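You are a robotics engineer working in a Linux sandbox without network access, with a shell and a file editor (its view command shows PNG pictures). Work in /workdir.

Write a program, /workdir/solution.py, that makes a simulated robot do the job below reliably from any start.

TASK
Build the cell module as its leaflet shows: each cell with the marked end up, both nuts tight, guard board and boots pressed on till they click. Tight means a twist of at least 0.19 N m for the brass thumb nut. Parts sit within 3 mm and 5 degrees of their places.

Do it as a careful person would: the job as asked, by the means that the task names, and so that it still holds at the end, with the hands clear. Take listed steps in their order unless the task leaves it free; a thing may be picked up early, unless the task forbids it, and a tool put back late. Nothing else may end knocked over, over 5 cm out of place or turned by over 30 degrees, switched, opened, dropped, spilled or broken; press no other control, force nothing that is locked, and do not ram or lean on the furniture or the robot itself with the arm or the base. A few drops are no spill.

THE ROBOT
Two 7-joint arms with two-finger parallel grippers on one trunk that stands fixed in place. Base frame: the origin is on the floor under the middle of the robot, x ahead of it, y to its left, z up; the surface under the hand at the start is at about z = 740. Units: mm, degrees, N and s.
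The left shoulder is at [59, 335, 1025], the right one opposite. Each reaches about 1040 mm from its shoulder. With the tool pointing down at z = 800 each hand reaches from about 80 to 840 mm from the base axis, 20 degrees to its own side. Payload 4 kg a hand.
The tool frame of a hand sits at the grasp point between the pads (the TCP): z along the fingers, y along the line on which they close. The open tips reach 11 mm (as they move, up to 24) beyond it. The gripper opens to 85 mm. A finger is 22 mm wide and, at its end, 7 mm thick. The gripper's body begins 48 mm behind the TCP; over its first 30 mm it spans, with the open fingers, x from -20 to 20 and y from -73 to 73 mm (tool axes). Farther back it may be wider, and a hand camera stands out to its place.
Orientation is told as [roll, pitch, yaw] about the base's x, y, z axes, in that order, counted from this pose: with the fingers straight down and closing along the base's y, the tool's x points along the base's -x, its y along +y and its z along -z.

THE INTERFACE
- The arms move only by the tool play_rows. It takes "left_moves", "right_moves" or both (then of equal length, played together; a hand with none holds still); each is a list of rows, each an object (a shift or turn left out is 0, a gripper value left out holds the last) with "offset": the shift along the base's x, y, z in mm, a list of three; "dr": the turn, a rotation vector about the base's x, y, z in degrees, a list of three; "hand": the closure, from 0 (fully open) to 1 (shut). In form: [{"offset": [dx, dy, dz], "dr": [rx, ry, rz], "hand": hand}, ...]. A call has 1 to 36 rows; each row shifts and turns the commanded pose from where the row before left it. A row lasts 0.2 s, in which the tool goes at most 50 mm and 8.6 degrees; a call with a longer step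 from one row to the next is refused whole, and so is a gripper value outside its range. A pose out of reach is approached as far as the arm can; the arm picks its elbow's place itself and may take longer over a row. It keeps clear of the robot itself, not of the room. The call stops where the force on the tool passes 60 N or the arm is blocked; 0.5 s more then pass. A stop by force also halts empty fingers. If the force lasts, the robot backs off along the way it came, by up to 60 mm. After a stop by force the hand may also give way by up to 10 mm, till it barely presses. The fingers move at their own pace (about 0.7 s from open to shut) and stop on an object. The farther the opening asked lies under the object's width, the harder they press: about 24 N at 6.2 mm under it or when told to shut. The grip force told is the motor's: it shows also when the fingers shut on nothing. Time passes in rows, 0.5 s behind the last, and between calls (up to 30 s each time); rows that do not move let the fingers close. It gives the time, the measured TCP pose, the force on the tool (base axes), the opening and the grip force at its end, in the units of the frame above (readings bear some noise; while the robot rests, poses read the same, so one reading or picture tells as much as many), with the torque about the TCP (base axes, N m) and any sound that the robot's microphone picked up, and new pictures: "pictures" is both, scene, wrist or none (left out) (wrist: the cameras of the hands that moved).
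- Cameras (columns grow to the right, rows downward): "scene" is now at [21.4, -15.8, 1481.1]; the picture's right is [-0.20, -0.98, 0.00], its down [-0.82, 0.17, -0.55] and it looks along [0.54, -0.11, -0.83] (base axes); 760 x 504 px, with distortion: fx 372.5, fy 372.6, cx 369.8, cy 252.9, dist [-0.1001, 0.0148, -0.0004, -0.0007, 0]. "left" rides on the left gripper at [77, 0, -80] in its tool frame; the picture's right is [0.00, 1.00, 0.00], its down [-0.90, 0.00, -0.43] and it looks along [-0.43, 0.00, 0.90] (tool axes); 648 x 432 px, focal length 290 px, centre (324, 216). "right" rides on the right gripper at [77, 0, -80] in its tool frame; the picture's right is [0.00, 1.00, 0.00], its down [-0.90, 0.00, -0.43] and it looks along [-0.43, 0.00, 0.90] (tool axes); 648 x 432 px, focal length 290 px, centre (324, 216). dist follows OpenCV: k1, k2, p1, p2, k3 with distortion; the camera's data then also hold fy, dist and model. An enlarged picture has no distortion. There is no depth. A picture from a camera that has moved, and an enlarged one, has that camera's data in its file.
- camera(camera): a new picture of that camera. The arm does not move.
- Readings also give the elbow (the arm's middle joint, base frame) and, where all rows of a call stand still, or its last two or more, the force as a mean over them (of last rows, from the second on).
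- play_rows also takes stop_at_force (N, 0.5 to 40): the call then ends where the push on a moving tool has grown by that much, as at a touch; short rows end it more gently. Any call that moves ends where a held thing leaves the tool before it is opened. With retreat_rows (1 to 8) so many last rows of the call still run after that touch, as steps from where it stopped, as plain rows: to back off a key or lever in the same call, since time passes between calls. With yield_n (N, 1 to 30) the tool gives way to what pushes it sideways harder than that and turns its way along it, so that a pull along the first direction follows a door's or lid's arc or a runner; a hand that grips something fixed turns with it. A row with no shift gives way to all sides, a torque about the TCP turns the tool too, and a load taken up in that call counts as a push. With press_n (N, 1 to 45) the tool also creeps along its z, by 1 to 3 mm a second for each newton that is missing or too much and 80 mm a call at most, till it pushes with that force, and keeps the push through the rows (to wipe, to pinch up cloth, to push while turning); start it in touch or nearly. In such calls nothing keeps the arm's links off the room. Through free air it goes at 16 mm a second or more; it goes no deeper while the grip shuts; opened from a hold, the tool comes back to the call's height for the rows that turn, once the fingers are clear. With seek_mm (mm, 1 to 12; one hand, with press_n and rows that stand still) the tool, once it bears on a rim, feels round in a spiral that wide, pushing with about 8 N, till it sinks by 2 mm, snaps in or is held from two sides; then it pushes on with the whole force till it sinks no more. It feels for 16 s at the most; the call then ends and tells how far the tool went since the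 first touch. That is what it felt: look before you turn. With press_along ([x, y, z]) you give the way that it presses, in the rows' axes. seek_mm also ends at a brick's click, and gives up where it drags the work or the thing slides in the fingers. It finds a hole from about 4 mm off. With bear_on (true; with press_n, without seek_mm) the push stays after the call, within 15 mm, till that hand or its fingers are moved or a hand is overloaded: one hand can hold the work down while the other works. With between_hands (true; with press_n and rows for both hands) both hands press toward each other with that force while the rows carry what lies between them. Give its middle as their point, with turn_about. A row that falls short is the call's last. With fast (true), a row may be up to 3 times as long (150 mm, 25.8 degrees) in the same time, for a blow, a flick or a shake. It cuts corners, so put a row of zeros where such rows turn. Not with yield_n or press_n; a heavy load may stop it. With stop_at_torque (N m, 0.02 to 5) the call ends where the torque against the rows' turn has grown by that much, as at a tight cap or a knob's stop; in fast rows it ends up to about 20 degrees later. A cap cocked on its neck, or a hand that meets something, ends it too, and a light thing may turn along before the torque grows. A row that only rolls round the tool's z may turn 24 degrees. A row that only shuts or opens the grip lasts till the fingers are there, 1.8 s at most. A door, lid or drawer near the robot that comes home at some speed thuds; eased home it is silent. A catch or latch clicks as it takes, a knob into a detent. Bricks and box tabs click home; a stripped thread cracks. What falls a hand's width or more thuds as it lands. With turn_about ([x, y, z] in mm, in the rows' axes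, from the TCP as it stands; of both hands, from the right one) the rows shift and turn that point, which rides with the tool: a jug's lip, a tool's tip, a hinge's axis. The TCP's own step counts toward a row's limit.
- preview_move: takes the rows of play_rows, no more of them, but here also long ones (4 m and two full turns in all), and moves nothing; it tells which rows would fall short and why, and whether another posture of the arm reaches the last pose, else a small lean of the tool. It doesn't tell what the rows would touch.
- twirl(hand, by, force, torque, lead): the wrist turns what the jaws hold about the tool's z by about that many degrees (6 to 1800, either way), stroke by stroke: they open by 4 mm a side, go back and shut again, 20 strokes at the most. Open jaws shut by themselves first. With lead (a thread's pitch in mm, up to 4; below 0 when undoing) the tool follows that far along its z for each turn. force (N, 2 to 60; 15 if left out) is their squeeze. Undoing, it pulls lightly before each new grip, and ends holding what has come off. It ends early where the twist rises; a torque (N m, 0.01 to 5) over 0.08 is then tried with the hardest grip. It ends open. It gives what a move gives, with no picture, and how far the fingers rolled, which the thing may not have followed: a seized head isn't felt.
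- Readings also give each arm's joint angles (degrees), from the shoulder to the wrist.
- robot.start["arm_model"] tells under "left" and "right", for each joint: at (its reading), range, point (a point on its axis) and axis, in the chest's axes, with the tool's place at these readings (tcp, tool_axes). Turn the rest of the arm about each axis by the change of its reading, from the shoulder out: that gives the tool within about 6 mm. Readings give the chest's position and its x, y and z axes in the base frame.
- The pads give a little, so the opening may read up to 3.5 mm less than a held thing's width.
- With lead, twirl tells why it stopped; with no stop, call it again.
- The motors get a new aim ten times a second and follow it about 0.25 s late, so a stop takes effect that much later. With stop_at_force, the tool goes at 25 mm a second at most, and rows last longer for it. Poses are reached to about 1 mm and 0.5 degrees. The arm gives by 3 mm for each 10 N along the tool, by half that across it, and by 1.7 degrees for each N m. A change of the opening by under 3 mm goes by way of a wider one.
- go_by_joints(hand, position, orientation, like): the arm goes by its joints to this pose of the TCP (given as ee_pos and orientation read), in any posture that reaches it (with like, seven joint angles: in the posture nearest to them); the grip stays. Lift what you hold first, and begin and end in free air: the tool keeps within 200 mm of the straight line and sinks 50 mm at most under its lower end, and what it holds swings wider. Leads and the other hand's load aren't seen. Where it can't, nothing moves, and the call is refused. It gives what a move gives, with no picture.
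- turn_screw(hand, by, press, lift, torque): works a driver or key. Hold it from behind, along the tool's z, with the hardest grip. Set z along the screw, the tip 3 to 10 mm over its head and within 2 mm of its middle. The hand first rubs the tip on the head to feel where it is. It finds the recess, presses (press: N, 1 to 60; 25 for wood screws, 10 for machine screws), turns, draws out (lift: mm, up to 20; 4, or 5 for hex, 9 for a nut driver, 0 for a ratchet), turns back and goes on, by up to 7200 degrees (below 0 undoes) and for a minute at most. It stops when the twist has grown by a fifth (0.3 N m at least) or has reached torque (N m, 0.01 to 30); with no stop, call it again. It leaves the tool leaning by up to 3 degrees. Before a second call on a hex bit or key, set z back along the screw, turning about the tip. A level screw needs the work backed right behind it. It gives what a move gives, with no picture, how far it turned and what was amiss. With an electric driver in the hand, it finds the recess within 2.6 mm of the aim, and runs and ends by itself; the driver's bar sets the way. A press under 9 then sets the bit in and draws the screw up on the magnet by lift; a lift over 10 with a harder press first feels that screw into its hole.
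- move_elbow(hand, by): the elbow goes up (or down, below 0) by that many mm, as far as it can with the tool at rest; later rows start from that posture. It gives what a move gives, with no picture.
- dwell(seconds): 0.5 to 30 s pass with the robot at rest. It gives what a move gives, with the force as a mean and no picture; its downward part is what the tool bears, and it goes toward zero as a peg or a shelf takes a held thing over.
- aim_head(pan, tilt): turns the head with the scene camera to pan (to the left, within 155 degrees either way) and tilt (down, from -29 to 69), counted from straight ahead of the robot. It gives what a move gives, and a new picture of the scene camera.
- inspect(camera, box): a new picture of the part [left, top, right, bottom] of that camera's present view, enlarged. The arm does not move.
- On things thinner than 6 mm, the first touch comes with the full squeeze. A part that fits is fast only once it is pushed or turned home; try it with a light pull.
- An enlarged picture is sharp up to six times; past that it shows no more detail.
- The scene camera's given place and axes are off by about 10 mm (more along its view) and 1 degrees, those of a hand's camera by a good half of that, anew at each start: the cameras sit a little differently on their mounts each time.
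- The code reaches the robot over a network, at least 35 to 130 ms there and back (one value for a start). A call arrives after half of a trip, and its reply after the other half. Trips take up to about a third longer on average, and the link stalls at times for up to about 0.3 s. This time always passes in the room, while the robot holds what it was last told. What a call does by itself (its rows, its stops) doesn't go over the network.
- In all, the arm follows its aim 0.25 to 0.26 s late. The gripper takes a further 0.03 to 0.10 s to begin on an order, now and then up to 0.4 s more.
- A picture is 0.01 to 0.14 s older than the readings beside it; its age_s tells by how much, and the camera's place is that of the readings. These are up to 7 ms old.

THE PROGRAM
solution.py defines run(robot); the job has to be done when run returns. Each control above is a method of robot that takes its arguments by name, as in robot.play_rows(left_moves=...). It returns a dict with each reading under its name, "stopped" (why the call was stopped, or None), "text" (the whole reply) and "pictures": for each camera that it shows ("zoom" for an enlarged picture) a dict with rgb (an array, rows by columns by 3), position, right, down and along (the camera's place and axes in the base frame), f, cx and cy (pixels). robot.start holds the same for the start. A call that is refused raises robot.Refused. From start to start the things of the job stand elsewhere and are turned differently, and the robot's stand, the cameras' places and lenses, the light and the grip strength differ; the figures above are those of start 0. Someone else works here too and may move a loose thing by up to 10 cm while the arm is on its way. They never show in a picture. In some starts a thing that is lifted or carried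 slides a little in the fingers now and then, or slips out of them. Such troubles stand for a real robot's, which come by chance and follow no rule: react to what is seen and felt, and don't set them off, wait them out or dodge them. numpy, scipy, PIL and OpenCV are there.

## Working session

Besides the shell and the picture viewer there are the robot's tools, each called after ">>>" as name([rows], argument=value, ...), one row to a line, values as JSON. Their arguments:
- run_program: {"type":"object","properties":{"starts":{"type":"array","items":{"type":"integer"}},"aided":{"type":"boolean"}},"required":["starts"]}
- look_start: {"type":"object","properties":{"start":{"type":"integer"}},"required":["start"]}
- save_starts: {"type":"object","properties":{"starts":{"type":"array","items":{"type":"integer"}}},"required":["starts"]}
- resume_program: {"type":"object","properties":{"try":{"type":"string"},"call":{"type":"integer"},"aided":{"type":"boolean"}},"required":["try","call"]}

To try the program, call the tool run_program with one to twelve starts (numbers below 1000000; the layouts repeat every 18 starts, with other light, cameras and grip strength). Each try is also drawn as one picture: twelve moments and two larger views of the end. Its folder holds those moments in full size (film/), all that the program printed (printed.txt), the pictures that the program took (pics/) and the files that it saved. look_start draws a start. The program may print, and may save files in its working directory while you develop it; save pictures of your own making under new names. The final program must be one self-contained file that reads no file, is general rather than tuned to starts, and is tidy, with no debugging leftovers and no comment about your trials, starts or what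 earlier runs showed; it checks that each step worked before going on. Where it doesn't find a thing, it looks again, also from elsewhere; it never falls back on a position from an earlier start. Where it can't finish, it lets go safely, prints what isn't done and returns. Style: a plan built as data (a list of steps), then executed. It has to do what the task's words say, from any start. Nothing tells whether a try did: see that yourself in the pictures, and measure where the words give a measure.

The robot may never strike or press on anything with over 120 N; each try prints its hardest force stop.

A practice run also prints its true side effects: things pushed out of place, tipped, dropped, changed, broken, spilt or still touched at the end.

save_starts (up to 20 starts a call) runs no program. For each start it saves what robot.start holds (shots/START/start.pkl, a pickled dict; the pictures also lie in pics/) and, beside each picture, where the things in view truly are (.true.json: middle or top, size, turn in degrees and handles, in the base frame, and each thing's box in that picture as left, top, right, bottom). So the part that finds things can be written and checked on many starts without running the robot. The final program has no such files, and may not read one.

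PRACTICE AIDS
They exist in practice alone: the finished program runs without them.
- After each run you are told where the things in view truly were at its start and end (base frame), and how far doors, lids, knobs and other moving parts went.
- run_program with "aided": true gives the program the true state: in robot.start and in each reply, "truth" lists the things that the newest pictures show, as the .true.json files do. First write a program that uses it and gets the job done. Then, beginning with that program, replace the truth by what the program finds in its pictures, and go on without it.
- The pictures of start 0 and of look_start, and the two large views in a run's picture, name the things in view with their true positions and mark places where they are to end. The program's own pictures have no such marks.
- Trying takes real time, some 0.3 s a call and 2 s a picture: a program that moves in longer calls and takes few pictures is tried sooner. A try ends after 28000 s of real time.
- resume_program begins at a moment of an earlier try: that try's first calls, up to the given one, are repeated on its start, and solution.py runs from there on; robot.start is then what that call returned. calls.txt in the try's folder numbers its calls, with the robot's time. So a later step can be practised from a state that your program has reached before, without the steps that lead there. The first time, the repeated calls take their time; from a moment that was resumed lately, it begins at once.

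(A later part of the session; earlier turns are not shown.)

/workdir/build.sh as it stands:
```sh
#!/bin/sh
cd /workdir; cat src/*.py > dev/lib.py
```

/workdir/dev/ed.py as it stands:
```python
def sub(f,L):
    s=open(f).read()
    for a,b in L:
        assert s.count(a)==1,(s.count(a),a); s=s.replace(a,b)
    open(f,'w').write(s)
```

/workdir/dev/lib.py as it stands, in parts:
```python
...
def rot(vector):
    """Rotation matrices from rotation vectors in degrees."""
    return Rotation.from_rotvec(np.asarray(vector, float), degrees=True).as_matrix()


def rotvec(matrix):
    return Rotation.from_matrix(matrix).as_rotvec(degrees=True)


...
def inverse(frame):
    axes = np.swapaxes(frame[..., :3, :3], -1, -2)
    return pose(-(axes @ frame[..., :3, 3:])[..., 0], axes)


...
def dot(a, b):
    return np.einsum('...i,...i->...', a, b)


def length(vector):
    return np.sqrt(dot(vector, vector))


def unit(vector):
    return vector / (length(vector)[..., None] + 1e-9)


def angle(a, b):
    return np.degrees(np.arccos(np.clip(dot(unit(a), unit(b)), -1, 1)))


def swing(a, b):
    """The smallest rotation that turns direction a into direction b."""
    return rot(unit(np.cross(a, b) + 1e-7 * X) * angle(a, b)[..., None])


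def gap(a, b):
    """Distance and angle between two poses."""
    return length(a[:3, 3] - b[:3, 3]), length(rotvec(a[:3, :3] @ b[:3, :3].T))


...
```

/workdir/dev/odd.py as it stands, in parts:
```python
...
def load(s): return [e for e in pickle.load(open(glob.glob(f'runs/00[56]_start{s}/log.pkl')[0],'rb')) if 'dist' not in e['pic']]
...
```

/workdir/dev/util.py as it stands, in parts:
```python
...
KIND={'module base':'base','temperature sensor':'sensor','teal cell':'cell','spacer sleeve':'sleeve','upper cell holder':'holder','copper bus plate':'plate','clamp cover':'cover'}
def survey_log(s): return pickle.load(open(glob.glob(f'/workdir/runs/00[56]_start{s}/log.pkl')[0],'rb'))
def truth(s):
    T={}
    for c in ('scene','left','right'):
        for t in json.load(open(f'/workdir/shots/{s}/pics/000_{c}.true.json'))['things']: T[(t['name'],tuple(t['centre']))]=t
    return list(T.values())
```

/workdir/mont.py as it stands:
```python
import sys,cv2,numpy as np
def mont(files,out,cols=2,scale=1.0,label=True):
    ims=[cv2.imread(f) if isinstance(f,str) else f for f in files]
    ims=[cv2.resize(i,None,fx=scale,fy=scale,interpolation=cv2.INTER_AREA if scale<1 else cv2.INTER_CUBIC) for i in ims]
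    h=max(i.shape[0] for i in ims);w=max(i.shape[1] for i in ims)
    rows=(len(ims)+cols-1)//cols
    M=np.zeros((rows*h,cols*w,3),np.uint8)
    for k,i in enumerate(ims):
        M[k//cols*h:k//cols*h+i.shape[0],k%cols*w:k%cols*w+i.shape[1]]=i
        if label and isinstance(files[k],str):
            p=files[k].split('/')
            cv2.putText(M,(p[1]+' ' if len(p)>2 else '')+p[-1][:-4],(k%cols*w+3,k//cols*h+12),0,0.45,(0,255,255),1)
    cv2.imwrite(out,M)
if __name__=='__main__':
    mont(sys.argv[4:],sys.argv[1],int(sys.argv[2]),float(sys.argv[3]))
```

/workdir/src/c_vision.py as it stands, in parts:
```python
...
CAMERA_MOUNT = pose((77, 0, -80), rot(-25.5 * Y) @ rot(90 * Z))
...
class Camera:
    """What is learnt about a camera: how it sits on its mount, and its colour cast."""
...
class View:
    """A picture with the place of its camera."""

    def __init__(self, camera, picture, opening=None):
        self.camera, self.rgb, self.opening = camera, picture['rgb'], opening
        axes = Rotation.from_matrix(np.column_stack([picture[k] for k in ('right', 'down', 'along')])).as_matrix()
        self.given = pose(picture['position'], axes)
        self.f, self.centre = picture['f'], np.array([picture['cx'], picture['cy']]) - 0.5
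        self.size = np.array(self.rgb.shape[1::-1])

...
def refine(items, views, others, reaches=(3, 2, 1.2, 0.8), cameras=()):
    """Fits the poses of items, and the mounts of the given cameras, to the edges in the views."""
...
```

View /workdir/start0/pics/000_scene.png

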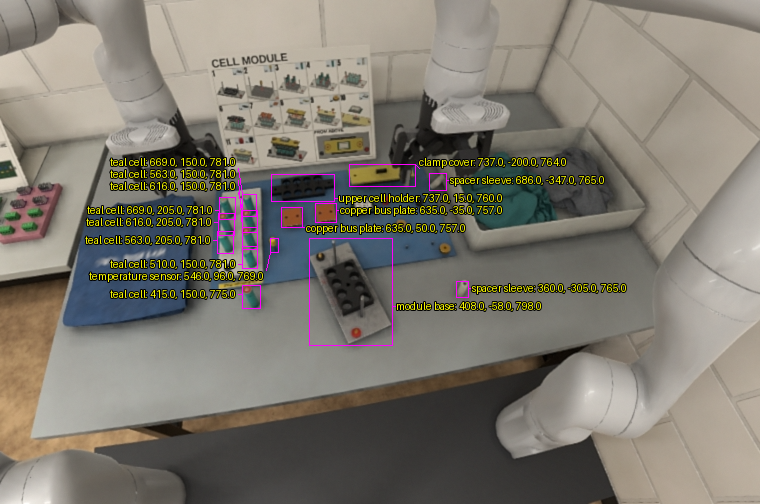

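```bash
cd /workdir && ls pics | head -50; python3 -c "
import json
for c in ('scene','left','right'):
    d=json.load(open(f'shots/0/pics/000_{c}.true.json'))
    print(c,[k for k in d])
    for t in d['things']: print({k:v for k,v in t.items() if k!='box'})
" | cut -c1-420 | head -40
```

```text
m.png
m1.png
m2.png
scene ['time_s', 'things']
{'name': 'module base', 'centre': [408.0, -58.0, 798.0], 'size': [230.0, 100.0, 110.0], 'yaw': -165.0, 'tilt': 2, 'foot_top_z': [740.0, 857.0]}
{'name': 'temperature sensor', 'centre': [546.0, 96.0, 769.0], 'size': [12.0, 12.0, 46.0], 'yaw': 177.0, 'tilt': 0, 'foot_top_z': [746.0, 792.0]}
{'name': 'teal cell', 'centre': [415.0, 150.0, 775.0], 'size': [21.0, 21.0, 70.0], 'yaw': 172.0, 'tilt': 0, 'foot_top_z': [740.0, 810.0]}
{'name': 'teal cell', 'centre': [616.0, 150.0, 781.0], 'size': [21.0, 21.0, 70.0], 'yaw': 137.0, 'tilt': 0, 'foot_top_z': [746.0, 816.0]}
{'name': 'teal cell', 'centre': [510.0, 150.0, 781.0], 'size': [21.0, 21.0, 70.0], 'yaw': -176.0, 'tilt': 180, 'foot_top_z': [746.0, 816.0]}
{'name': 'teal cell', 'centre': [669.0, 205.0, 781.0], 'size': [21.0, 21.0, 70.0], 'yaw': -129.0, 'tilt': 180, 'foot_top_z': [746.0, 816.0]}
{'name': 'teal cell', 'centre': [563.0, 150.0, 781.0], 'size': [21.0, 21.0, 70.0], 'yaw': -82.0, 'tilt': 0, 'foot_top_z': [746.0, 816.0]}
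{'name': 'teal cell', 'centre': [616.0, 205.0, 781.0], 'size': [21.0, 21.0, 70.0], 'yaw': -35.0, 'tilt': 0, 'foot_top_z': [746.0, 816.0]}
{'name': 'teal cell', 'centre': [563.0, 205.0, 781.0], 'size': [21.0, 21.0, 70.0], 'yaw': 12.0, 'tilt': 180, 'foot_top_z': [746.0, 816.0]}
{'name': 'teal cell', 'centre': [669.0, 150.0, 781.0], 'size': [21.0, 21.0, 70.0], 'yaw': 59.0, 'tilt': 180, 'foot_top_z': [746.0, 816.0]}
{'name': 'spacer sleeve', 'centre': [360.0, -305.0, 765.0], 'size': [16.0, 16.0, 50.0], 'yaw': 24.0, 'tilt': 0, 'foot_top_z': [740.0, 790.0]}
{'name': 'spacer sleeve', 'centre': [686.0, -347.0, 765.0], 'size': [16.0, 16.0, 50.0], 'yaw': -119.0, 'tilt': 37, 'foot_top_z': [738.0, 791.0]}
{'name': 'upper cell holder', 'centre': [737.0, 15.0, 760.0], 'size': [168.0, 72.0, 29.0], 'yaw': -90.0, 'tilt': 0, 'foot_top_z': [746.0, 775.0]}
{'name': 'copper bus plate', 'centre': [635.0, 50.0, 757.0], 'size': [48.0, 56.0, 2.0], 'yaw': -90.0, 'tilt': 0, 'foot_top_z': [756.0, 758.0]}
{'name': 'copper bus plate', 'centre': [635.0, -35.0, 757.0], 'size': [48.0, 56.0, 2.0], 'yaw': -90.0, 'tilt': 0, 'foot_top_z': [756.0, 758.0]}
{'name': 'clamp cover', 'centre': [737.0, -200.0, 764.0], 'size': [172.0, 54.0, 35.0], 'yaw': -90.0, 'tilt': 0, 'foot_top_z': [746.0, 781.0]}
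left ['time_s', 'things']
{'name': 'module base', 'centre': [408.0, -58.0, 798.0], 'size': [230.0, 100.0, 110.0], 'yaw': -165.0, 'tilt': 2, 'foot_top_z': [740.0, 857.0]}
{'name': 'temperature sensor', 'centre': [546.0, 96.0, 769.0], 'size': [12.0, 12.0, 46.0], 'yaw': 177.0, 'tilt': 0, 'foot_top_z': [746.0, 792.0]}
{'name': 'teal cell', 'centre': [415.0, 150.0, 775.0], 'size': [21.0, 21.0, 70.0], 'yaw': 172.0, 'tilt': 0, 'foot_top_z': [740.0, 810.0]}
{'name': 'teal cell', 'centre': [616.0, 150.0, 781.0], 'size': [21.0, 21.0, 70.0], 'yaw': 137.0, 'tilt': 0, 'foot_top_z': [746.0, 816.0]}
{'name': 'teal cell', 'centre': [510.0, 150.0, 781.0], 'size': [21.0, 21.0, 70.0], 'yaw': -176.0, 'tilt': 180, 'foot_top_z': [746.0, 816.0]}
{'name': 'teal cell', 'centre': [669.0, 205.0, 781.0], 'size': [21.0, 21.0, 70.0], 'yaw': -129.0, 'tilt': 180, 'foot_top_z': [746.0, 816.0]}
{'name': 'teal cell', 'centre': [563.0, 150.0, 781.0], 'size': [21.0, 21.0, 70.0], 'yaw': -82.0, 'tilt': 0, 'foot_top_z': [746.0, 816.0]}
{'name': 'teal cell', 'centre': [616.0, 205.0, 781.0], 'size': [21.0, 21.0, 70.0], 'yaw': -35.0, 'tilt': 0, 'foot_top_z': [746.0, 816.0]}
{'name': 'teal cell', 'centre': [563.0, 205.0, 781.0], 'size': [21.0, 21.0, 70.0], 'yaw': 12.0, 'tilt': 180, 'foot_top_z': [746.0, 816.0]}
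{'name': 'teal cell', 'centre': [669.0, 150.0, 781.0], 'size': [21.0, 21.0, 70.0], 'yaw': 59.0, 'tilt': 180, 'foot_top_z': [746.0, 816.0]}
{'name': 'spacer sleeve', 'centre': [360.0, -305.0, 765.0], 'size': [16.0, 16.0, 50.0], 'yaw': 24.0, 'tilt': 0, 'foot_top_z': [740.0, 790.0]}
{'name': 'spacer sleeve', 'centre': [686.0, -347.0, 765.0], 'size': [16.0, 16.0, 50.0], 'yaw': -119.0, 'tilt': 37, 'foot_top_z': [738.0, 791.0]}
{'name': 'upper cell holder', 'centre': [737.0, 15.0, 760.0], 'size': [168.0, 72.0, 29.0], 'yaw': -90.0, 'tilt': 0, 'foot_top_z': [746.0, 775.0]}
{'name': 'copper bus plate', 'centre': [635.0, 50.0, 757.0], 'size': [48.0, 56.0, 2.0], 'yaw': -90.0, 'tilt': 0, 'foot_top_z': [756.0, 758.0]}
{'name': 'copper bus plate', 'centre': [635.0, -35.0, 757.0], 'size': [48.0, 56.0, 2.0], 'yaw': -90.0, 'tilt': 0, 'foot_top_z': [756.0, 758.0]}
{'name': 'clamp cover', 'centre': [737.0, -200.0, 764.0], 'size': [172.0, 54.0, 35.0], 'yaw': -90.0, 'tilt': 0, 'foot_top_z': [746.0, 781.0]}
right ['time_s', 'things']
{'name': 'module base', 'centre': [408.0, -58.0, 798.0], 'size': [230.0, 100.0, 110.0], 'yaw': -165.0, 'tilt': 2, 'foot_top_z': [740.0, 857.0]}
{'name': 'temperature sensor', 'centre': [546.0, 96.0, 769.0], 'size': [12.0, 12.0, 46.0], 'yaw': 177.0, 'tilt': 0, 'foot_top_z': [746.0, 792.0]}
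{'name': 'teal cell', 'centre': [415.0, 150.0, 775.0], 'size': [21.0, 21.0, 70.0], 'yaw': 172.0, 'tilt': 0, 'foot_top_z': [740.0, 810.0]}
{'name': 'teal cell', 'centre': [616.0, 150.0, 781.0], 'size': [21.0, 21.0, 70.0], 'yaw': 137.0, 'tilt': 0, 'foot_top_z': [746.0, 816.0]}
{'name': 'teal cell', 'centre': [510.0, 150.0, 781.0], 'size': [21.0, 21.0, 70.0], 'yaw': -176.0, 'tilt': 180, 'foot_top_z': [746.0, 816.0]}
```

```bash
cd /workdir && ls runs/002_start0/pics runs/007_start0/pics | head -90; python3 - <<'E'
import sys; sys.path.insert(0,'dev')
from util import *
for s in range(18):
    T=truth(s)
    b=[t for t in T if t['name']=='module base'][0]
    print(s,'base',b['centre'],b['yaw'],b['tilt'],'|',' '.join(f"{t['name'].split()[-1]}({t['centre'][0]:.0f},{t['centre'][1]:.0f},t{t['tilt']})" for t in T if t['name'] not in('module base',) and not (t['name']=='teal cell' and t['centre'][2]==781)))
E
```

```text
runs/002_start0/pics:
000_left.json
000_left.png
000_right.json
000_right.png
000_scene.json
000_scene.png
001_zoom.json
001_zoom.png
002_zoom.json
002_zoom.png
003_zoom.json
003_zoom.png
004_zoom.json
004_zoom.png
005_zoom.json
005_zoom.png
006_zoom.json
006_zoom.png
007_zoom.json
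007_zoom.png

runs/007_start0/pics:
000_left.json
000_left.png
000_right.json
000_right.png
000_scene.json
000_scene.png
005_zoom.json
005_zoom.png
008_zoom.json
008_zoom.png
012_zoom.json
012_zoom.png
017_zoom.json
017_zoom.png
020_zoom.json
020_zoom.png
025_zoom.json
025_zoom.png
029_zoom.json
029_zoom.png
032_zoom.json
032_zoom.png
036_zoom.json
036_zoom.png
040_zoom.json
040_zoom.png
044_zoom.json
044_zoom.png
047_zoom.json
047_zoom.png
051_zoom.json
051_zoom.png
055_zoom.json
055_zoom.png
058_zoom.json
058_zoom.png
062_zoom.json
062_zoom.png
066_zoom.json
066_zoom.png
069_zoom.json
069_zoom.png
073_zoom.json
073_zoom.png
076_zoom.json
076_zoom.png
080_zoom.json
080_zoom.png
084_zoom.json
084_zoom.png
087_zoom.json
087_zoom.png
092_zoom.json
092_zoom.png
097_zoom.json
097_zoom.png
101_zoom.json
101_zoom.png
104_zoom.json
104_zoom.png
108_zoom.json
108_zoom.png
110_scene.json
110_scene.png
113_zoom.json
113_zoom.png
114_right.json
0 base [408.0, -58.0, 798.0] -165.0 2 | sensor(546,96,t0) cell(415,150,t0) sleeve(360,-305,t0) sleeve(686,-347,t37) holder(737,15,t0) plate(635,50,t0) plate(635,-35,t0) cover(737,-200,t0)
1 base [462.0, -115.0, 798.0] 91.0 4 | sensor(713,142,t0) cell(349,226,t0) sleeve(599,-129,t0) sleeve(654,-228,t0) holder(784,53,t0) plate(683,89,t0) plate(682,4,t0) cover(748,-164,t0)
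2 base [393.0, 67.0, 798.0] -103.0 3 | sensor(503,7,t0) cell(445,255,t0) sleeve(496,-37,t0) sleeve(571,5,t0) holder(737,65,t0) plate(635,100,t0) plate(635,15,t0) cover(736,-164,t0)
3 base [419.0, -110.0, 798.0] -45.0 2 | sensor(563,4,t0) cell(425,91,t90) sleeve(435,-380,t90) sleeve(668,-361,t0) holder(738,-94,t0) plate(636,-60,t0) plate(637,-145,t0) cover(757,-344,t0)
4 base [464.0, -118.0, 798.0] -21.0 2 | sensor(486,26,t90) sleeve(657,-425,t0) sleeve(475,-304,t0) holder(796,-93,t0) plate(685,-50,t0) plate(685,-135,t0) cover(787,-300,t0)
5 base [514.0, -15.0, 799.0] -173.0 1 | sensor(765,241,t0) sleeve(427,-159,t0) sleeve(869,-166,t90) holder(787,15,t0) plate(685,50,t0) plate(685,-35,t0) cover(787,-200,t0)
6 base [508.0, -58.0, 801.0] 76.0 0 | sensor(834,201,t0) cell(384,97,t0) sleeve(625,-391,t0) sleeve(423,-256,t0) holder(737,-35,t0) plate(635,0,t0) plate(635,-85,t0) cover(739,-235,t0)
7 base [438.0, -6.0, 798.0] 105.0 3 | sensor(567,-81,t0) cell(441,194,t0) sleeve(712,-320,t0) sleeve(675,-217,t0) holder(737,15,t0) plate(635,50,t0) plate(635,-35,t0) cover(472,-252,t6)
8 base [472.0, -75.0, 798.0] 1.0 2 | sensor(491,50,t0) cell(445,194,t0) sleeve(836,-126,t0) sleeve(668,-265,t0) holder(787,65,t0) plate(685,100,t0) plate(685,15,t0) cover(787,-150,t0)
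9 base [487.0, 34.0, 798.0] -175.0 2 | sensor(462,119,t0) sleeve(392,-252,t0) sleeve(562,-186,t0) holder(786,-10,t0) plate(692,47,t0) plate(692,-38,t0) cover(794,-202,t0)
10 base [418.0, -89.0, 798.0] 155.0 2 | sensor(656,102,t0) cell(289,165,t0) sleeve(651,-348,t29) sleeve(755,-321,t0) holder(747,25,t0) plate(638,46,t0) plate(638,-39,t0) cover(766,-194,t0)
11 base [575.0, 10.0, 801.0] -90.0 0 | sensor(568,258,t58) cell(390,140,t0) sleeve(749,-56,t0) sleeve(473,-51,t90) holder(787,65,t0) plate(685,100,t0) plate(685,15,t0) cover(806,-210,t0)
12 base [465.0, -83.0, 798.0] 35.0 2 | sensor(765,-102,t0) cell(475,192,t90) sleeve(463,90,t0) sleeve(440,-282,t0) holder(787,15,t0) plate(685,50,t0) plate(685,-35,t0) cover(783,-230,t0)
13 base [442.0, -21.0, 799.0] -156.0 2 | sensor(805,74,t0) cell(281,145,t0) sleeve(679,-293,t0) sleeve(466,-251,t0) holder(737,65,t0) plate(635,100,t0) plate(635,15,t0) cover(737,-150,t0)
14 base [420.0, 53.0, 798.0] -37.0 2 | sensor(513,312,t0) cell(413,339,t90) sleeve(808,-110,t0) sleeve(678,-58,t0) holder(737,115,t0) plate(635,150,t0) plate(635,65,t0) cover(737,-100,t0)
15 base [575.0, 10.0, 801.0] -90.0 0 | sensor(829,202,t0) cell(363,204,t0) sleeve(596,-222,t0) sleeve(493,-204,t0) holder(787,65,t0) plate(685,100,t0) plate(685,15,t0) cover(787,-150,t0)
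16 base [447.0, 0.0, 799.0] -36.0 2 | sensor(786,-130,t0) cell(313,140,t0) sleeve(730,-315,t0) sleeve(637,-343,t0) holder(737,15,t0) plate(635,50,t0) plate(635,-35,t0) cover(737,-200,t0)
17 base [505.0, -41.0, 798.0] -73.0 2 | sensor(725,109,t0) sleeve(491,-320,t0) sleeve(665,-237,t0) holder(837,15,t0) plate(735,50,t0) plate(735,-35,t0) cover(837,-200,t0)
```

```bash
cd /workdir && python3 mont.py pics/m.png 3 0.8 runs/002_start0/pics/00[1-6]_zoom.png
```

```text
(no output)
```

View /workdir/pics/m.png

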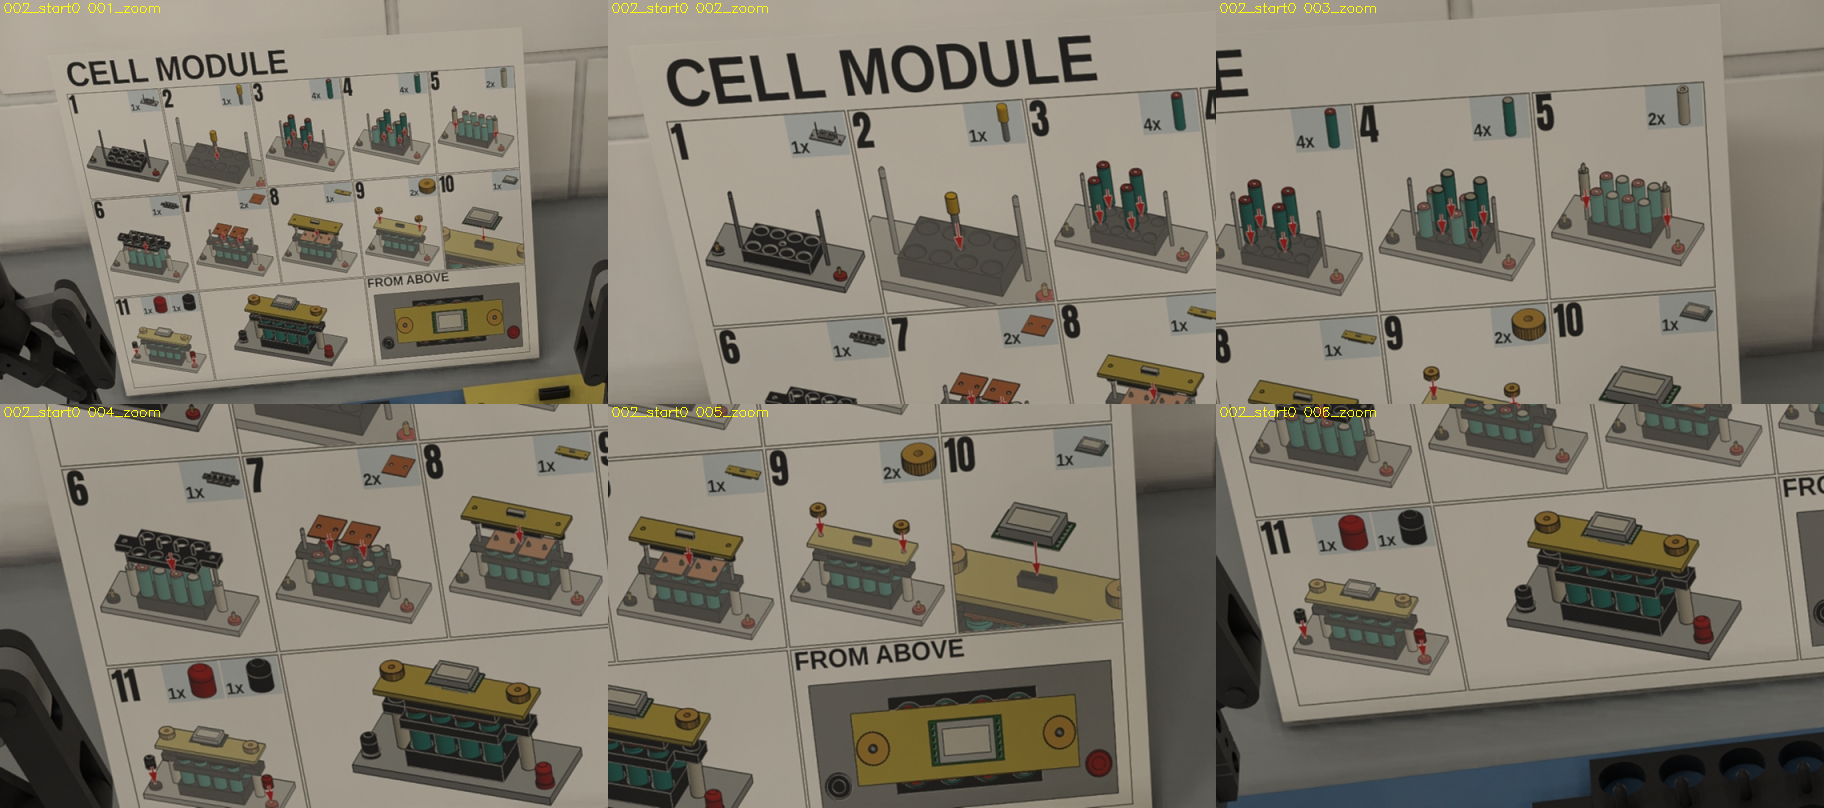

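```bash
cd /workdir && python3 - <<'E'
import sys; sys.path.insert(0,'dev')
from util import *
for s in range(18):
    T={}
    for l in survey_log(s):
        for t in l['truth'] or []:
            if t['name'] not in KIND: T[(t['name'],tuple(t['centre']))]=t
    print(s,[(t['name'],t['centre'],t['yaw'],t['tilt']) for t in T.values()])
    if s==15: print(list(T.values())); print([(t['centre'],t['tilt']) for t in truth(s) if 'teal' in t['name']])
st=pickle.load(open('shots/0/start.pkl','rb'))
print(st.keys()); print(st['arm_model']['right'])
E
```

```text
0 []
1 []
2 []
3 []
4 []
5 []
6 []
7 []
8 []
9 []
10 []
11 []
12 []
13 []
14 []
15 []
[]
[([363.0, 204.0, 775.0], 0), ([666.0, 200.0, 781.0], 0), ([560.0, 200.0, 781.0], 180), ([719.0, 255.0, 781.0], 180), ([592.0, 156.0, 781.0], 0), ([666.0, 255.0, 781.0], 0), ([613.0, 255.0, 781.0], 180), ([719.0, 200.0, 781.0], 180)]
16 []
17 []
dict_keys(['stopped', 'text', 'time', 'left_ee_pos', 'left_orientation', 'left_ft_force', 'left_ft_torque', 'left_opening', 'left_finger_force', 'left_joint angles', 'left_elbow', 'right_ee_pos', 'right_orientation', 'right_ft_force', 'right_ft_torque', 'right_opening', 'right_finger_force', 'right_joint angles', 'right_elbow', 'chest position', 'chest axes', 'head pan, tilt', 'pictures', 'arm_model'])
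{'at': [-28.06, 18.07, -63.81, 89.92, 16.31, 82.11, 143.12], 'range': [[-175.0, 175.0], [-126.0, 126.0], [-175.0, 175.0], [2.0, 145.0], [-175.0, 175.0], [-117.0, 117.0], [-175.0, 175.0]], 'point': [[60.0, -330.0, -128.4], [57.5, -334.7, 0.0], [112.1, -371.1, 200.0], [166.2, -396.7, 401.8], [328.0, -267.8, 375.3], [411.8, -204.8, 360.9], [411.9, -204.4, 193.5]], 'axis': [[0.0, 0.0, 1.0], [0.4704, 0.8824, 0.0], [-0.2738, 0.1459, -0.9507], [-0.5451, 0.7908, 0.2784], [-0.7928, -0.5942, 0.1355], [-0.5997, 0.8002, 0.0001], [-0.0013, -0.0011, 1.0]], 'slides': [False, False, False, False, False, False, False], 'tcp': [412.1, -204.3, 51.4], 'tool_axes': [[-1.0, 0.0005, -0.0013], [0.0005, 1.0, 0.0011], [0.0013, 0.0011, -1.0]]}
```

>>> look_start(start=15)

```text
time: 0.0
left_ee_pos: [419.5, 188.2, 1079.3]
left_orientation: [0.0, 0.0, 0.0]
left_ft_force: [0.5, -1.1, -0.1]
left_ft_torque: [0.0, 0.0, -0.02]
left_opening: 85.2
left_finger_force: 0.0
left_joint angles: [-5.3, 13.1, -34.0, 87.8, 7.4, 81.3, 150.9]
left_elbow: [150.4, 345.7, 1434.0]
right_ee_pos: [421.3, -184.0, 1093.4]
right_orientation: [0.1, -0.1, 0.0]
right_ft_force: [-0.3, -0.1, -0.4]
right_ft_torque: [0.02, 0.04, -0.01]
right_opening: 85.1
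right_finger_force: 0.0
right_joint angles: [-14.3, 15.8, -48.1, 84.8, 11.7, 84.5, 146.2]
right_elbow: [167.2, -362.7, 1431.1]
chest position: [0.1, 0.0, 1024.9]
chest axes: [[1.0, 0.0004, 0.0], [-0.0004, 1.0, 0.0], [0.0, 0.0, 1.0]]
head pan, tilt: [2.8, 52.8]
pictures: runs/009_start15/pics/000_scene.png, runs/009_start15/pics/000_right.png, runs/009_start15/pics/000_left.png
```

View /workdir/runs/009_start15/pics/000_scene.png

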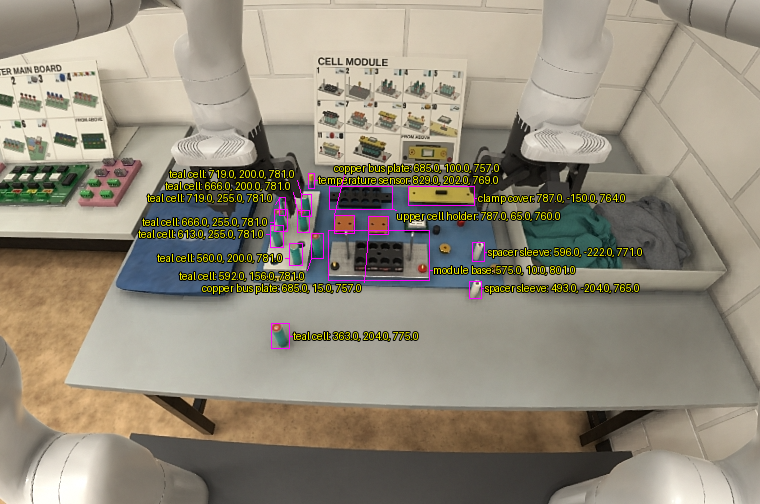

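```bash
cd /workdir && python3 - <<'E'
import sys; sys.path.insert(0,'dev')
from util import *
L=survey_log(15)
print(len(L), L[0].keys(), type(L[0]['truth']), [l['h'] for l in L])
mont([l['pic']['rgb'][:,:,::-1] for l in L[:20]],'pics/m.png',4,0.7)
L=pickle.load(open('runs/007_start0/log.pkl','rb'))
T={}
for l in L:
    for t in l['truth'] or []:
        if t['name'] not in KIND: T[(t['name'],tuple(t['centre']))]=t
for t in T.values(): print(t)
E
```

```text
25 dict_keys(['h', 'pic', 'pose', 'truth']) <class 'list'> ['left', 'left', 'left', 'left', 'left', 'left', 'left', 'left', 'left', 'left', 'right', 'right', 'right', 'right', 'right', 'right', 'right', 'right', 'right', 'right', 'scene', 'scene', 'scene', 'scene', 'scene']Traceback (most recent call last):
  File "<stdin>", line 9, in <module>
KeyError: 'truth'
```

View /workdir/pics/m.png

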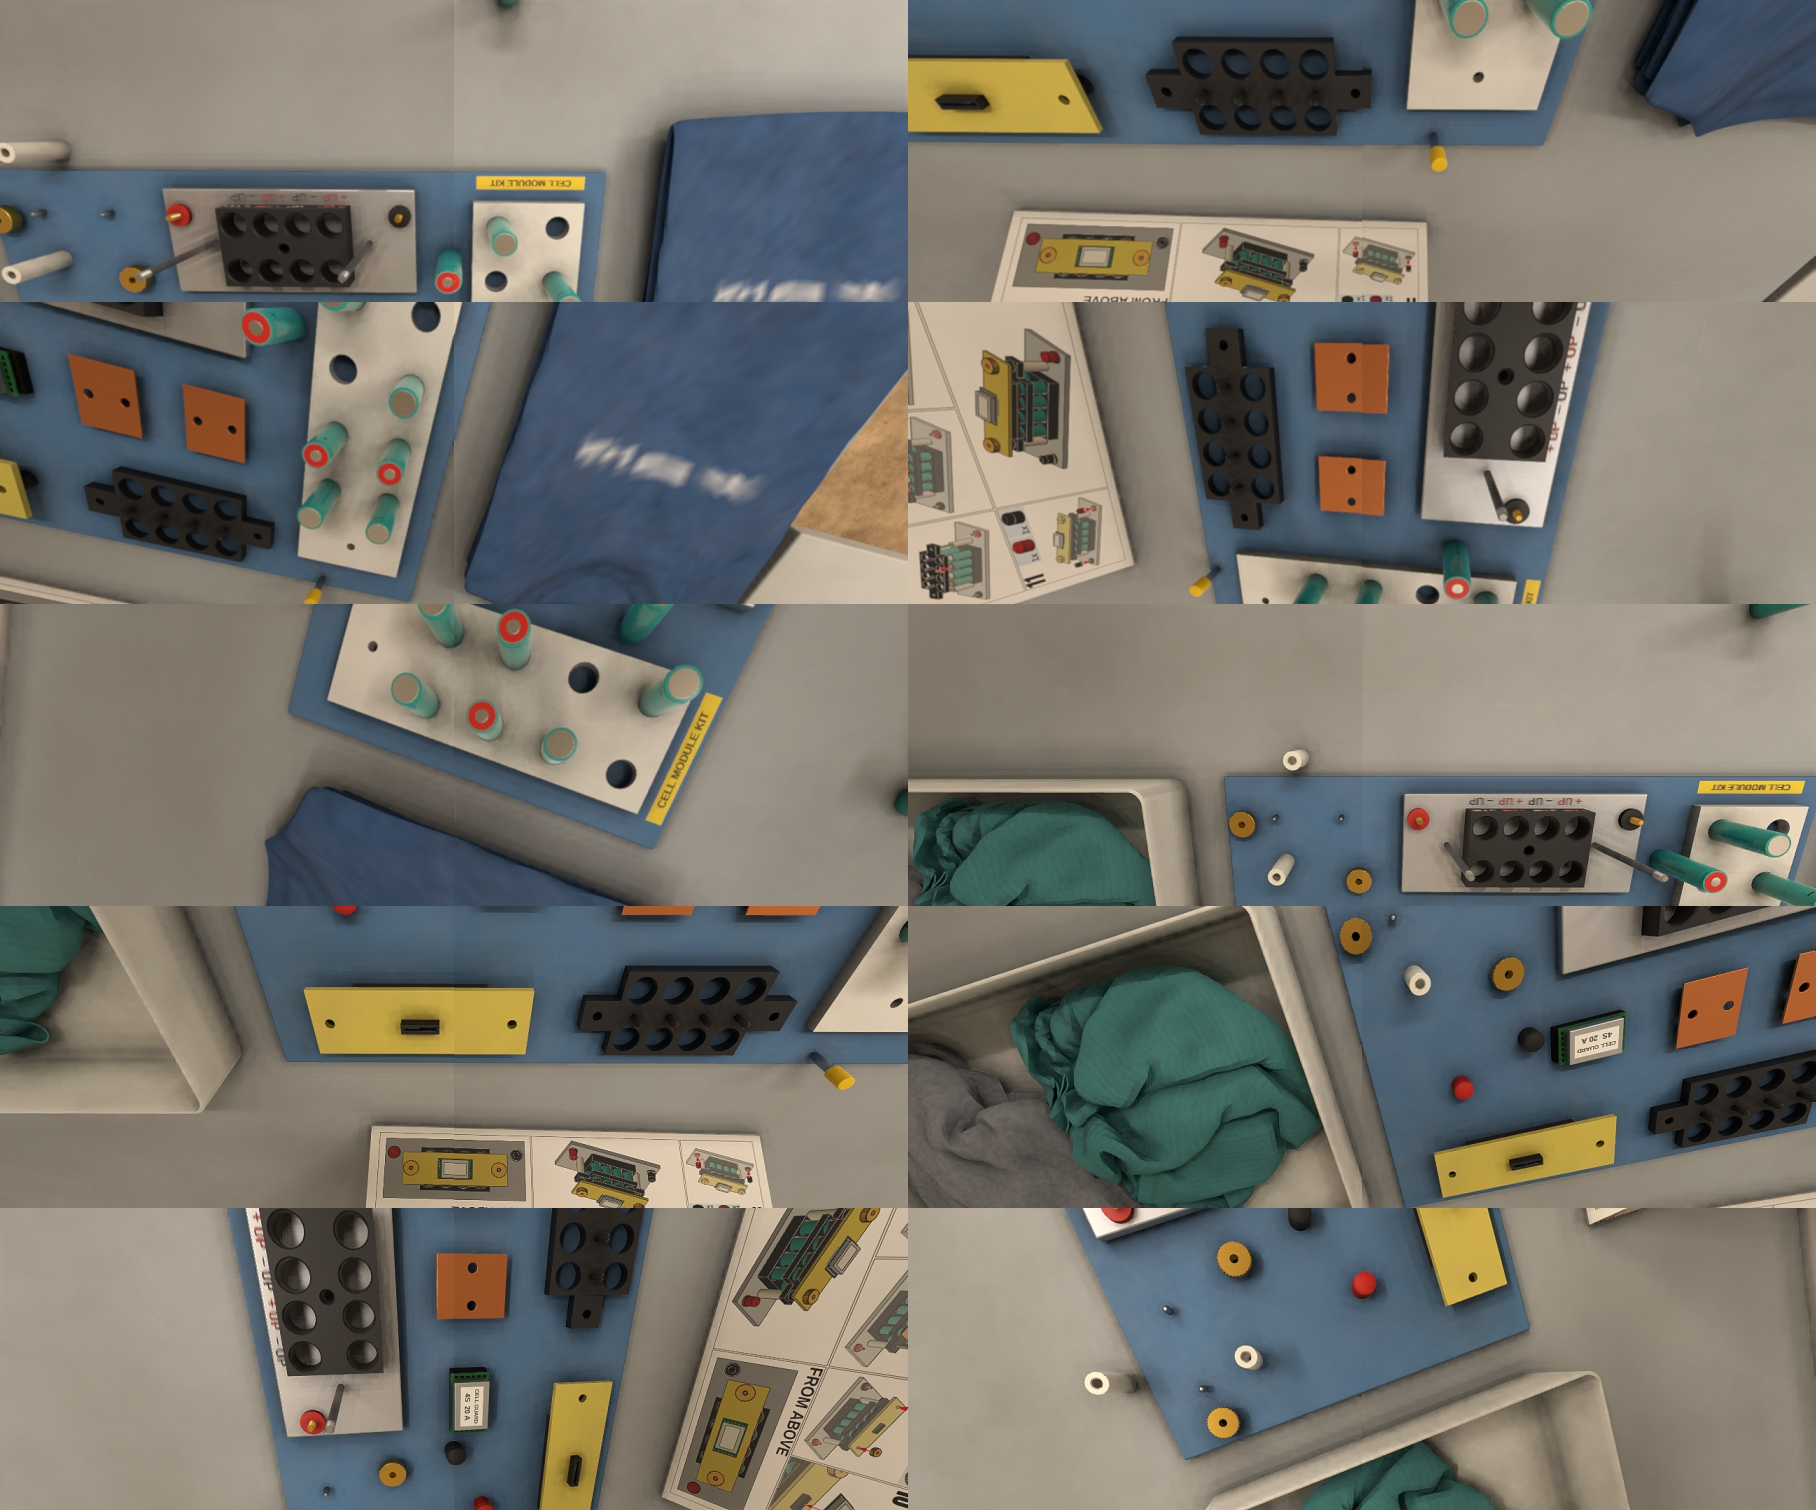

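```bash
cd /workdir
python3 - <<'E'
import sys; sys.path.insert(0,'/workdir/dev')
from util import *
L=survey_log(15)
for l in L[:2]+L[20:22]: print({k:(v if k!='rgb' else v.shape) for k,v in l['pic'].items()}, l['pose'] and l['pose'][0])
st=pickle.load(open('/workdir/shots/0/start.pkl','rb')); print(st['right_ee_pos'],st['right_orientation'],st['right_opening'],st['right_ft_torque'])
E
grep -h go runs/007_start0/printed.txt | head -30 | cut -c1-170; ls runs/007_start0; python3 mont.py pics/m.png 3 0.7 $(ls runs/008_start0/pics/*.png | tail -n +4 | head -9)
```

```text
{'position': array([ 474.8,  161.2, 1138.6]), 'right': array([ 0.,  1., -0.]), 'down': array([ 0.96, -0.  ,  0.27]), 'along': array([ 0.27, -0.  , -0.96]), 'f': 579.9, 'cx': 648.0, 'cy': 352.0, 'age_s': 0.123, 'rgb': (432, 648, 3)} [ 535.   160.9 1047.5]
{'position': array([ 474.8,  161.3, 1138.3]), 'right': array([ 0.,  1., -0.]), 'down': array([ 0.96, -0.  ,  0.27]), 'along': array([ 0.27, -0.  , -0.96]), 'f': 579.9, 'cx': 0.0, 'cy': 352.0, 'age_s': 0.126, 'rgb': (432, 648, 3)} [ 535.   160.9 1047.5]
{'position': array([  33.5,    1.7, 1494.2]), 'right': array([ 0.02, -1.  ,  0.  ]), 'down': array([-0.74, -0.01, -0.68]), 'along': array([ 0.68,  0.01, -0.74]), 'f': 386.4, 'cx': 369.8, 'cy': 252.9, 'fy': 386.6, 'dist': array([-0.1 ,  0.01, -0.  , -0.  ,  0.  ]), 'model': 'radial', 'age_s': 0.121, 'rgb': (504, 760, 3)} None
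{'position': array([  33.5,    1.7, 1494.2]), 'right': array([ 0.02, -1.  ,  0.  ]), 'down': array([-0.74, -0.01, -0.68]), 'along': array([ 0.68,  0.01, -0.74]), 'f': 1473.7, 'cx': 762.9, 'cy': 409.4, 'age_s': 0.121, 'rgb': (505, 760, 3)} None
[411.8, -204.2, 1076.3] [0.1, -0.1, 0.0] 85.1 [-0.01, -0.01, 0.02]
calls.txt
film
film.png
log.pkl
out.txt
pics
printed.txt
solution.py
```

View /workdir/pics/m.png

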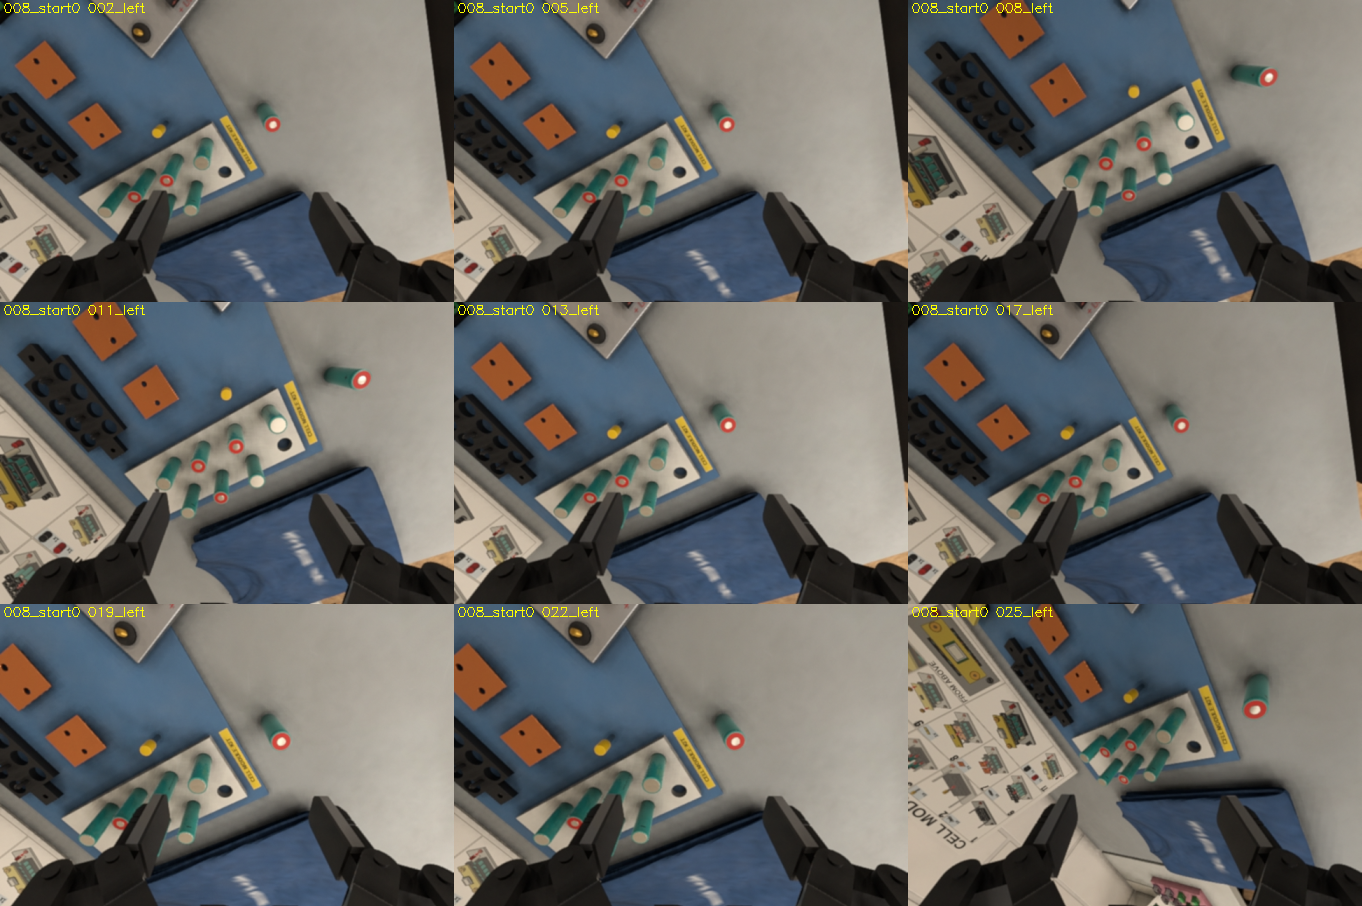

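```bash
cd /workdir && cat > src/d_robot.py <<'E'
# ---------------------------------------------------------------- the robot

DOWN = np.diag([-1.0, 1, -1])
WIDE_BOX = (122, 0, 527, 270)
WIDE_SIGHT = CAMERA_MOUNT @ pose(axes=rot(15.6 * X))


class Trouble(Exception):
    """A step did not go as planned."""


class Rig:
    """The robot's controls and its newest readings."""

    def __init__(self, robot):
        self.robot, self.readings = robot, dict(robot.start)
        self.camera = Camera()
        self.arms = [Arm(self, 'left', 1), Arm(self, 'right', -1)]

    def call(self, control, **arguments):
        try:
            reply = getattr(self.robot, control)(**arguments)
        except self.robot.Refused as refusal:
            raise Trouble(f'{control} was refused: {refusal}') from None
        self.readings.update(reply)
        return reply

    def zoom(self, camera, box):
        return self.call('inspect', camera=camera, box=[int(side) for side in box])['pictures']['zoom']

    def overview(self, pan, tilt, boxes):
        self.call('aim_head', pan=float(pan), tilt=float(tilt))
        return [View(self.camera, self.zoom('scene', box)) for box in boxes]


class Arm:
    """One arm with its gripper and camera."""

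    def __init__(self, rig, name, side):
        self.rig, self.name, self.side = rig, name, side
        self.camera = Camera()
        model = rig.readings['arm_model'][name]
        joints = np.array([*model['point'][1::2], model['tcp']])
        self.shoulder = joints[0] + rig.readings['chest position']
        self.upper, self.fore, self.hand = length(np.diff(joints, axis=0))
        self.rest = pose(self.shoulder + (340, side * 170, 60), rot(side * 90 * Z) @ DOWN)

    def read(self, reading):
        return np.array(self.rig.readings[f'{self.name}_{reading}'], float)

    @property
    def pose(self):
        return pose(self.read('ee_pos'), Rotation.from_euler('xyz', self.read('orientation'), degrees=True).as_matrix() @ DOWN)

    @property
    def opening(self):
        return float(self.read('opening'))

    def posture(self, tool):
        """Stretch of the arm, and bend and roll of the wrist, with the elbow up and a little outward."""
        along = tool[..., :3, 2]
        span = tool[..., :3, 3] - self.hand * along - self.shoulder
        stretch, ahead = length(span), unit(span)
        sideways = unit(np.cross(Z, ahead))
        foot = np.clip((self.upper ** 2 + stretch ** 2 - self.fore ** 2) / (2 * stretch), 0, self.upper)[..., None]
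        upward = 0.94 * np.cross(ahead, sideways) + 0.34 * self.side * sideways
        forearm = span - ahead * foot - upward * np.sqrt(self.upper ** 2 - foot ** 2)
        roll = np.degrees(np.arctan2(dot(forearm, tool[..., :3, 1]), dot(forearm, tool[..., :3, 0])))
        return stretch, angle(forearm, along), roll

    def strain(self, tool):
        """0 for an easy posture, 1 and more for one that is too near a joint's limit."""
        stretch, bend, roll = self.posture(tool)
        return np.maximum.reduce([0 * bend, (stretch - 670) / 52, (350 - stretch) / 70, (bend - 98) / 14,
                                  (45 - bend) / 22, (np.abs(roll) - 120) / 35])

    def course(self, goal):
        """The tool's poses from here to the goal, a row apart, rolling the way that the wrist allows."""
        start = self.pose
        lean = swing(start[:3, 2], goal[:3, 2])
        twist = rotvec((lean @ start[:3, :3]).T @ goal[:3, :3])[2]
        if gap(start, goal)[1] > 15:
            twist += 360 * np.round((self.read('joint angles')[6] - self.posture(goal)[2] - twist) / 360)
        count = int(max(gap(start, goal)[0] / 45, (length(rotvec(lean)) + abs(twist)) / 8.3)) + 1
        part = np.linspace(0, 1, count + 1)[:, None]
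        return pose(start[:3, 3] + part * (goal - start)[:3, 3], rot(part * rotvec(lean)) @ start[:3, :3] @ rot(part * twist * Z))

    def rows(self, poses, opening=None):
        grip = {} if opening is None else {'hand': float(np.clip(1 - opening / 85, 0, 1))}
        return [{'offset': (b - a)[:3, 3].tolist(), 'dr': rotvec(b[:3, :3] @ a[:3, :3].T).tolist(), **grip}
                for a, b in zip(poses, poses[1:])]

    def play(self, poses, opening=None, **options):
        rows = self.rows(poses, opening)
        for first in range(0, len(rows), 36):
            reply = self.rig.call('play_rows', **{f'{self.name}_moves': rows[first:first + 36]}, **options)
            if reply['stopped']:
                break
        return reply

    def move(self, goal, opening=None):
        """Goes straight to a pose through free air."""
        reply = self.play([*self.course(goal), goal, goal], opening)
        distance, turn = gap(self.pose, goal)
        if reply['stopped'] or distance > 6 or turn > 3:
            raise Trouble(f"the {self.name} arm fell short by {distance:.0f} mm ({reply['stopped'] or 'out of reach'})")

    def view(self, box=WIDE_BOX):
        picture = self.rig.zoom(self.name, box)
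        return View(self.camera, picture, self.pose @ CAMERA_MOUNT)

    def viewpoints(self, target, heading, slant, distance):
        """Tool poses from which the camera looks at a target, slant degrees off the vertical; the easiest come first."""
        axes = rot(heading * Z) @ rot(-slant * Y) @ DOWN @ rot(np.arange(0, 360, 15)[:, None] * Z)
        tools = pose(target - distance * axes[:, :, 2], axes) @ inverse(WIDE_SIGHT)
        strain, lean = self.strain(tools), angle(tools[:, :3, 2], -Z)
        turn = np.abs(self.posture(tools)[2] - self.read('joint angles')[6])
        order = np.argsort(20 * strain + lean + turn / 20)
        return tools[order[(strain[order] < 1) & (lean[order] < 45)]]


E
python3 - <<'E'
import sys; sys.path.insert(0,'/workdir/dev')
from ed import sub
sub('/workdir/src/c_vision.py',[('''    def __init__(self, camera, picture, opening=None):
        self.camera, self.rgb, self.opening = camera, picture['rgb'], opening
        axes = Rotation.from_matrix(np.column_stack([picture[k] for k in ('right', 'down', 'along')])).as_matrix()
        self.given = pose(picture['position'], axes)
''','''    def __init__(self, camera, picture, mount=None):
        self.camera, self.rgb = camera, picture['rgb']
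        axes = Rotation.from_matrix(np.column_stack([picture[k] for k in ('right', 'down', 'along')])).as_matrix()
        self.given = pose(picture['position'], axes) if mount is None else mount
''')])
E
./build.sh; cat dev/lib.py - > solution.py <<'E'
def run(robot):
    import pickle, sys
    sys.stdout=open('out.txt','w',buffering=1)
    np.set_printoptions(suppress=True,precision=1,linewidth=200)
    rig=Rig(robot)
    T=robot.start['truth']
    mid=np.mean([t['centre'] for t in T if 'plate' in t['name']],axis=0)+[-11,-46,0]
    log=dict(truth=T,mid=mid,views=[],post=[])
    def keep(v,name): log['views'].append(dict(name=name,rgb=v.rgb,given=v.given,f=v.f,centre=v.centre))
    for a in rig.arms: a.move(a.rest)
    for v in rig.overview(0,52,[(130,90,630,422)]): keep(v,'first')
    d=mid+[-70,0,0]-v.eye
    for v in rig.overview(np.degrees(np.arctan2(d[1],d[0])),np.degrees(np.arctan2(-d[2],length(d[:2]))),[(x,y,x+205,y+136) for x in (175,360) for y in (135,255)]): keep(v,'scene')
    for a in rig.arms:
        for dx,dy,heading,slant in [(-230,140,20,20),(-150,40,120,30),(-170,200,200,25),(70,180,160,8),(60,200,80,30),(60,60,0,25),(0,170,-50,25)]:
            V=a.viewpoints(mid+[dx,dy*a.side,0],heading*a.side,slant,350)
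            if not len(V): print(a.name,'none',dx,dy); continue
            try: a.move(V[0])
            except Trouble as e: print(e)
            print(a.name,a.pose[:3,3],a.read('orientation'),np.array(a.posture(a.pose)),a.read('joint angles'),np.array(gap(a.pose,V[0])),rig.readings['time'])
            log['post'].append((a.name,a.pose,a.posture(a.pose),a.read('joint angles'),a.read('elbow')))
            keep(a.view(),a.name)
        a.move(a.rest)
    pickle.dump(log,open('log.pkl','wb'))
E
```

```text
(no output)
```

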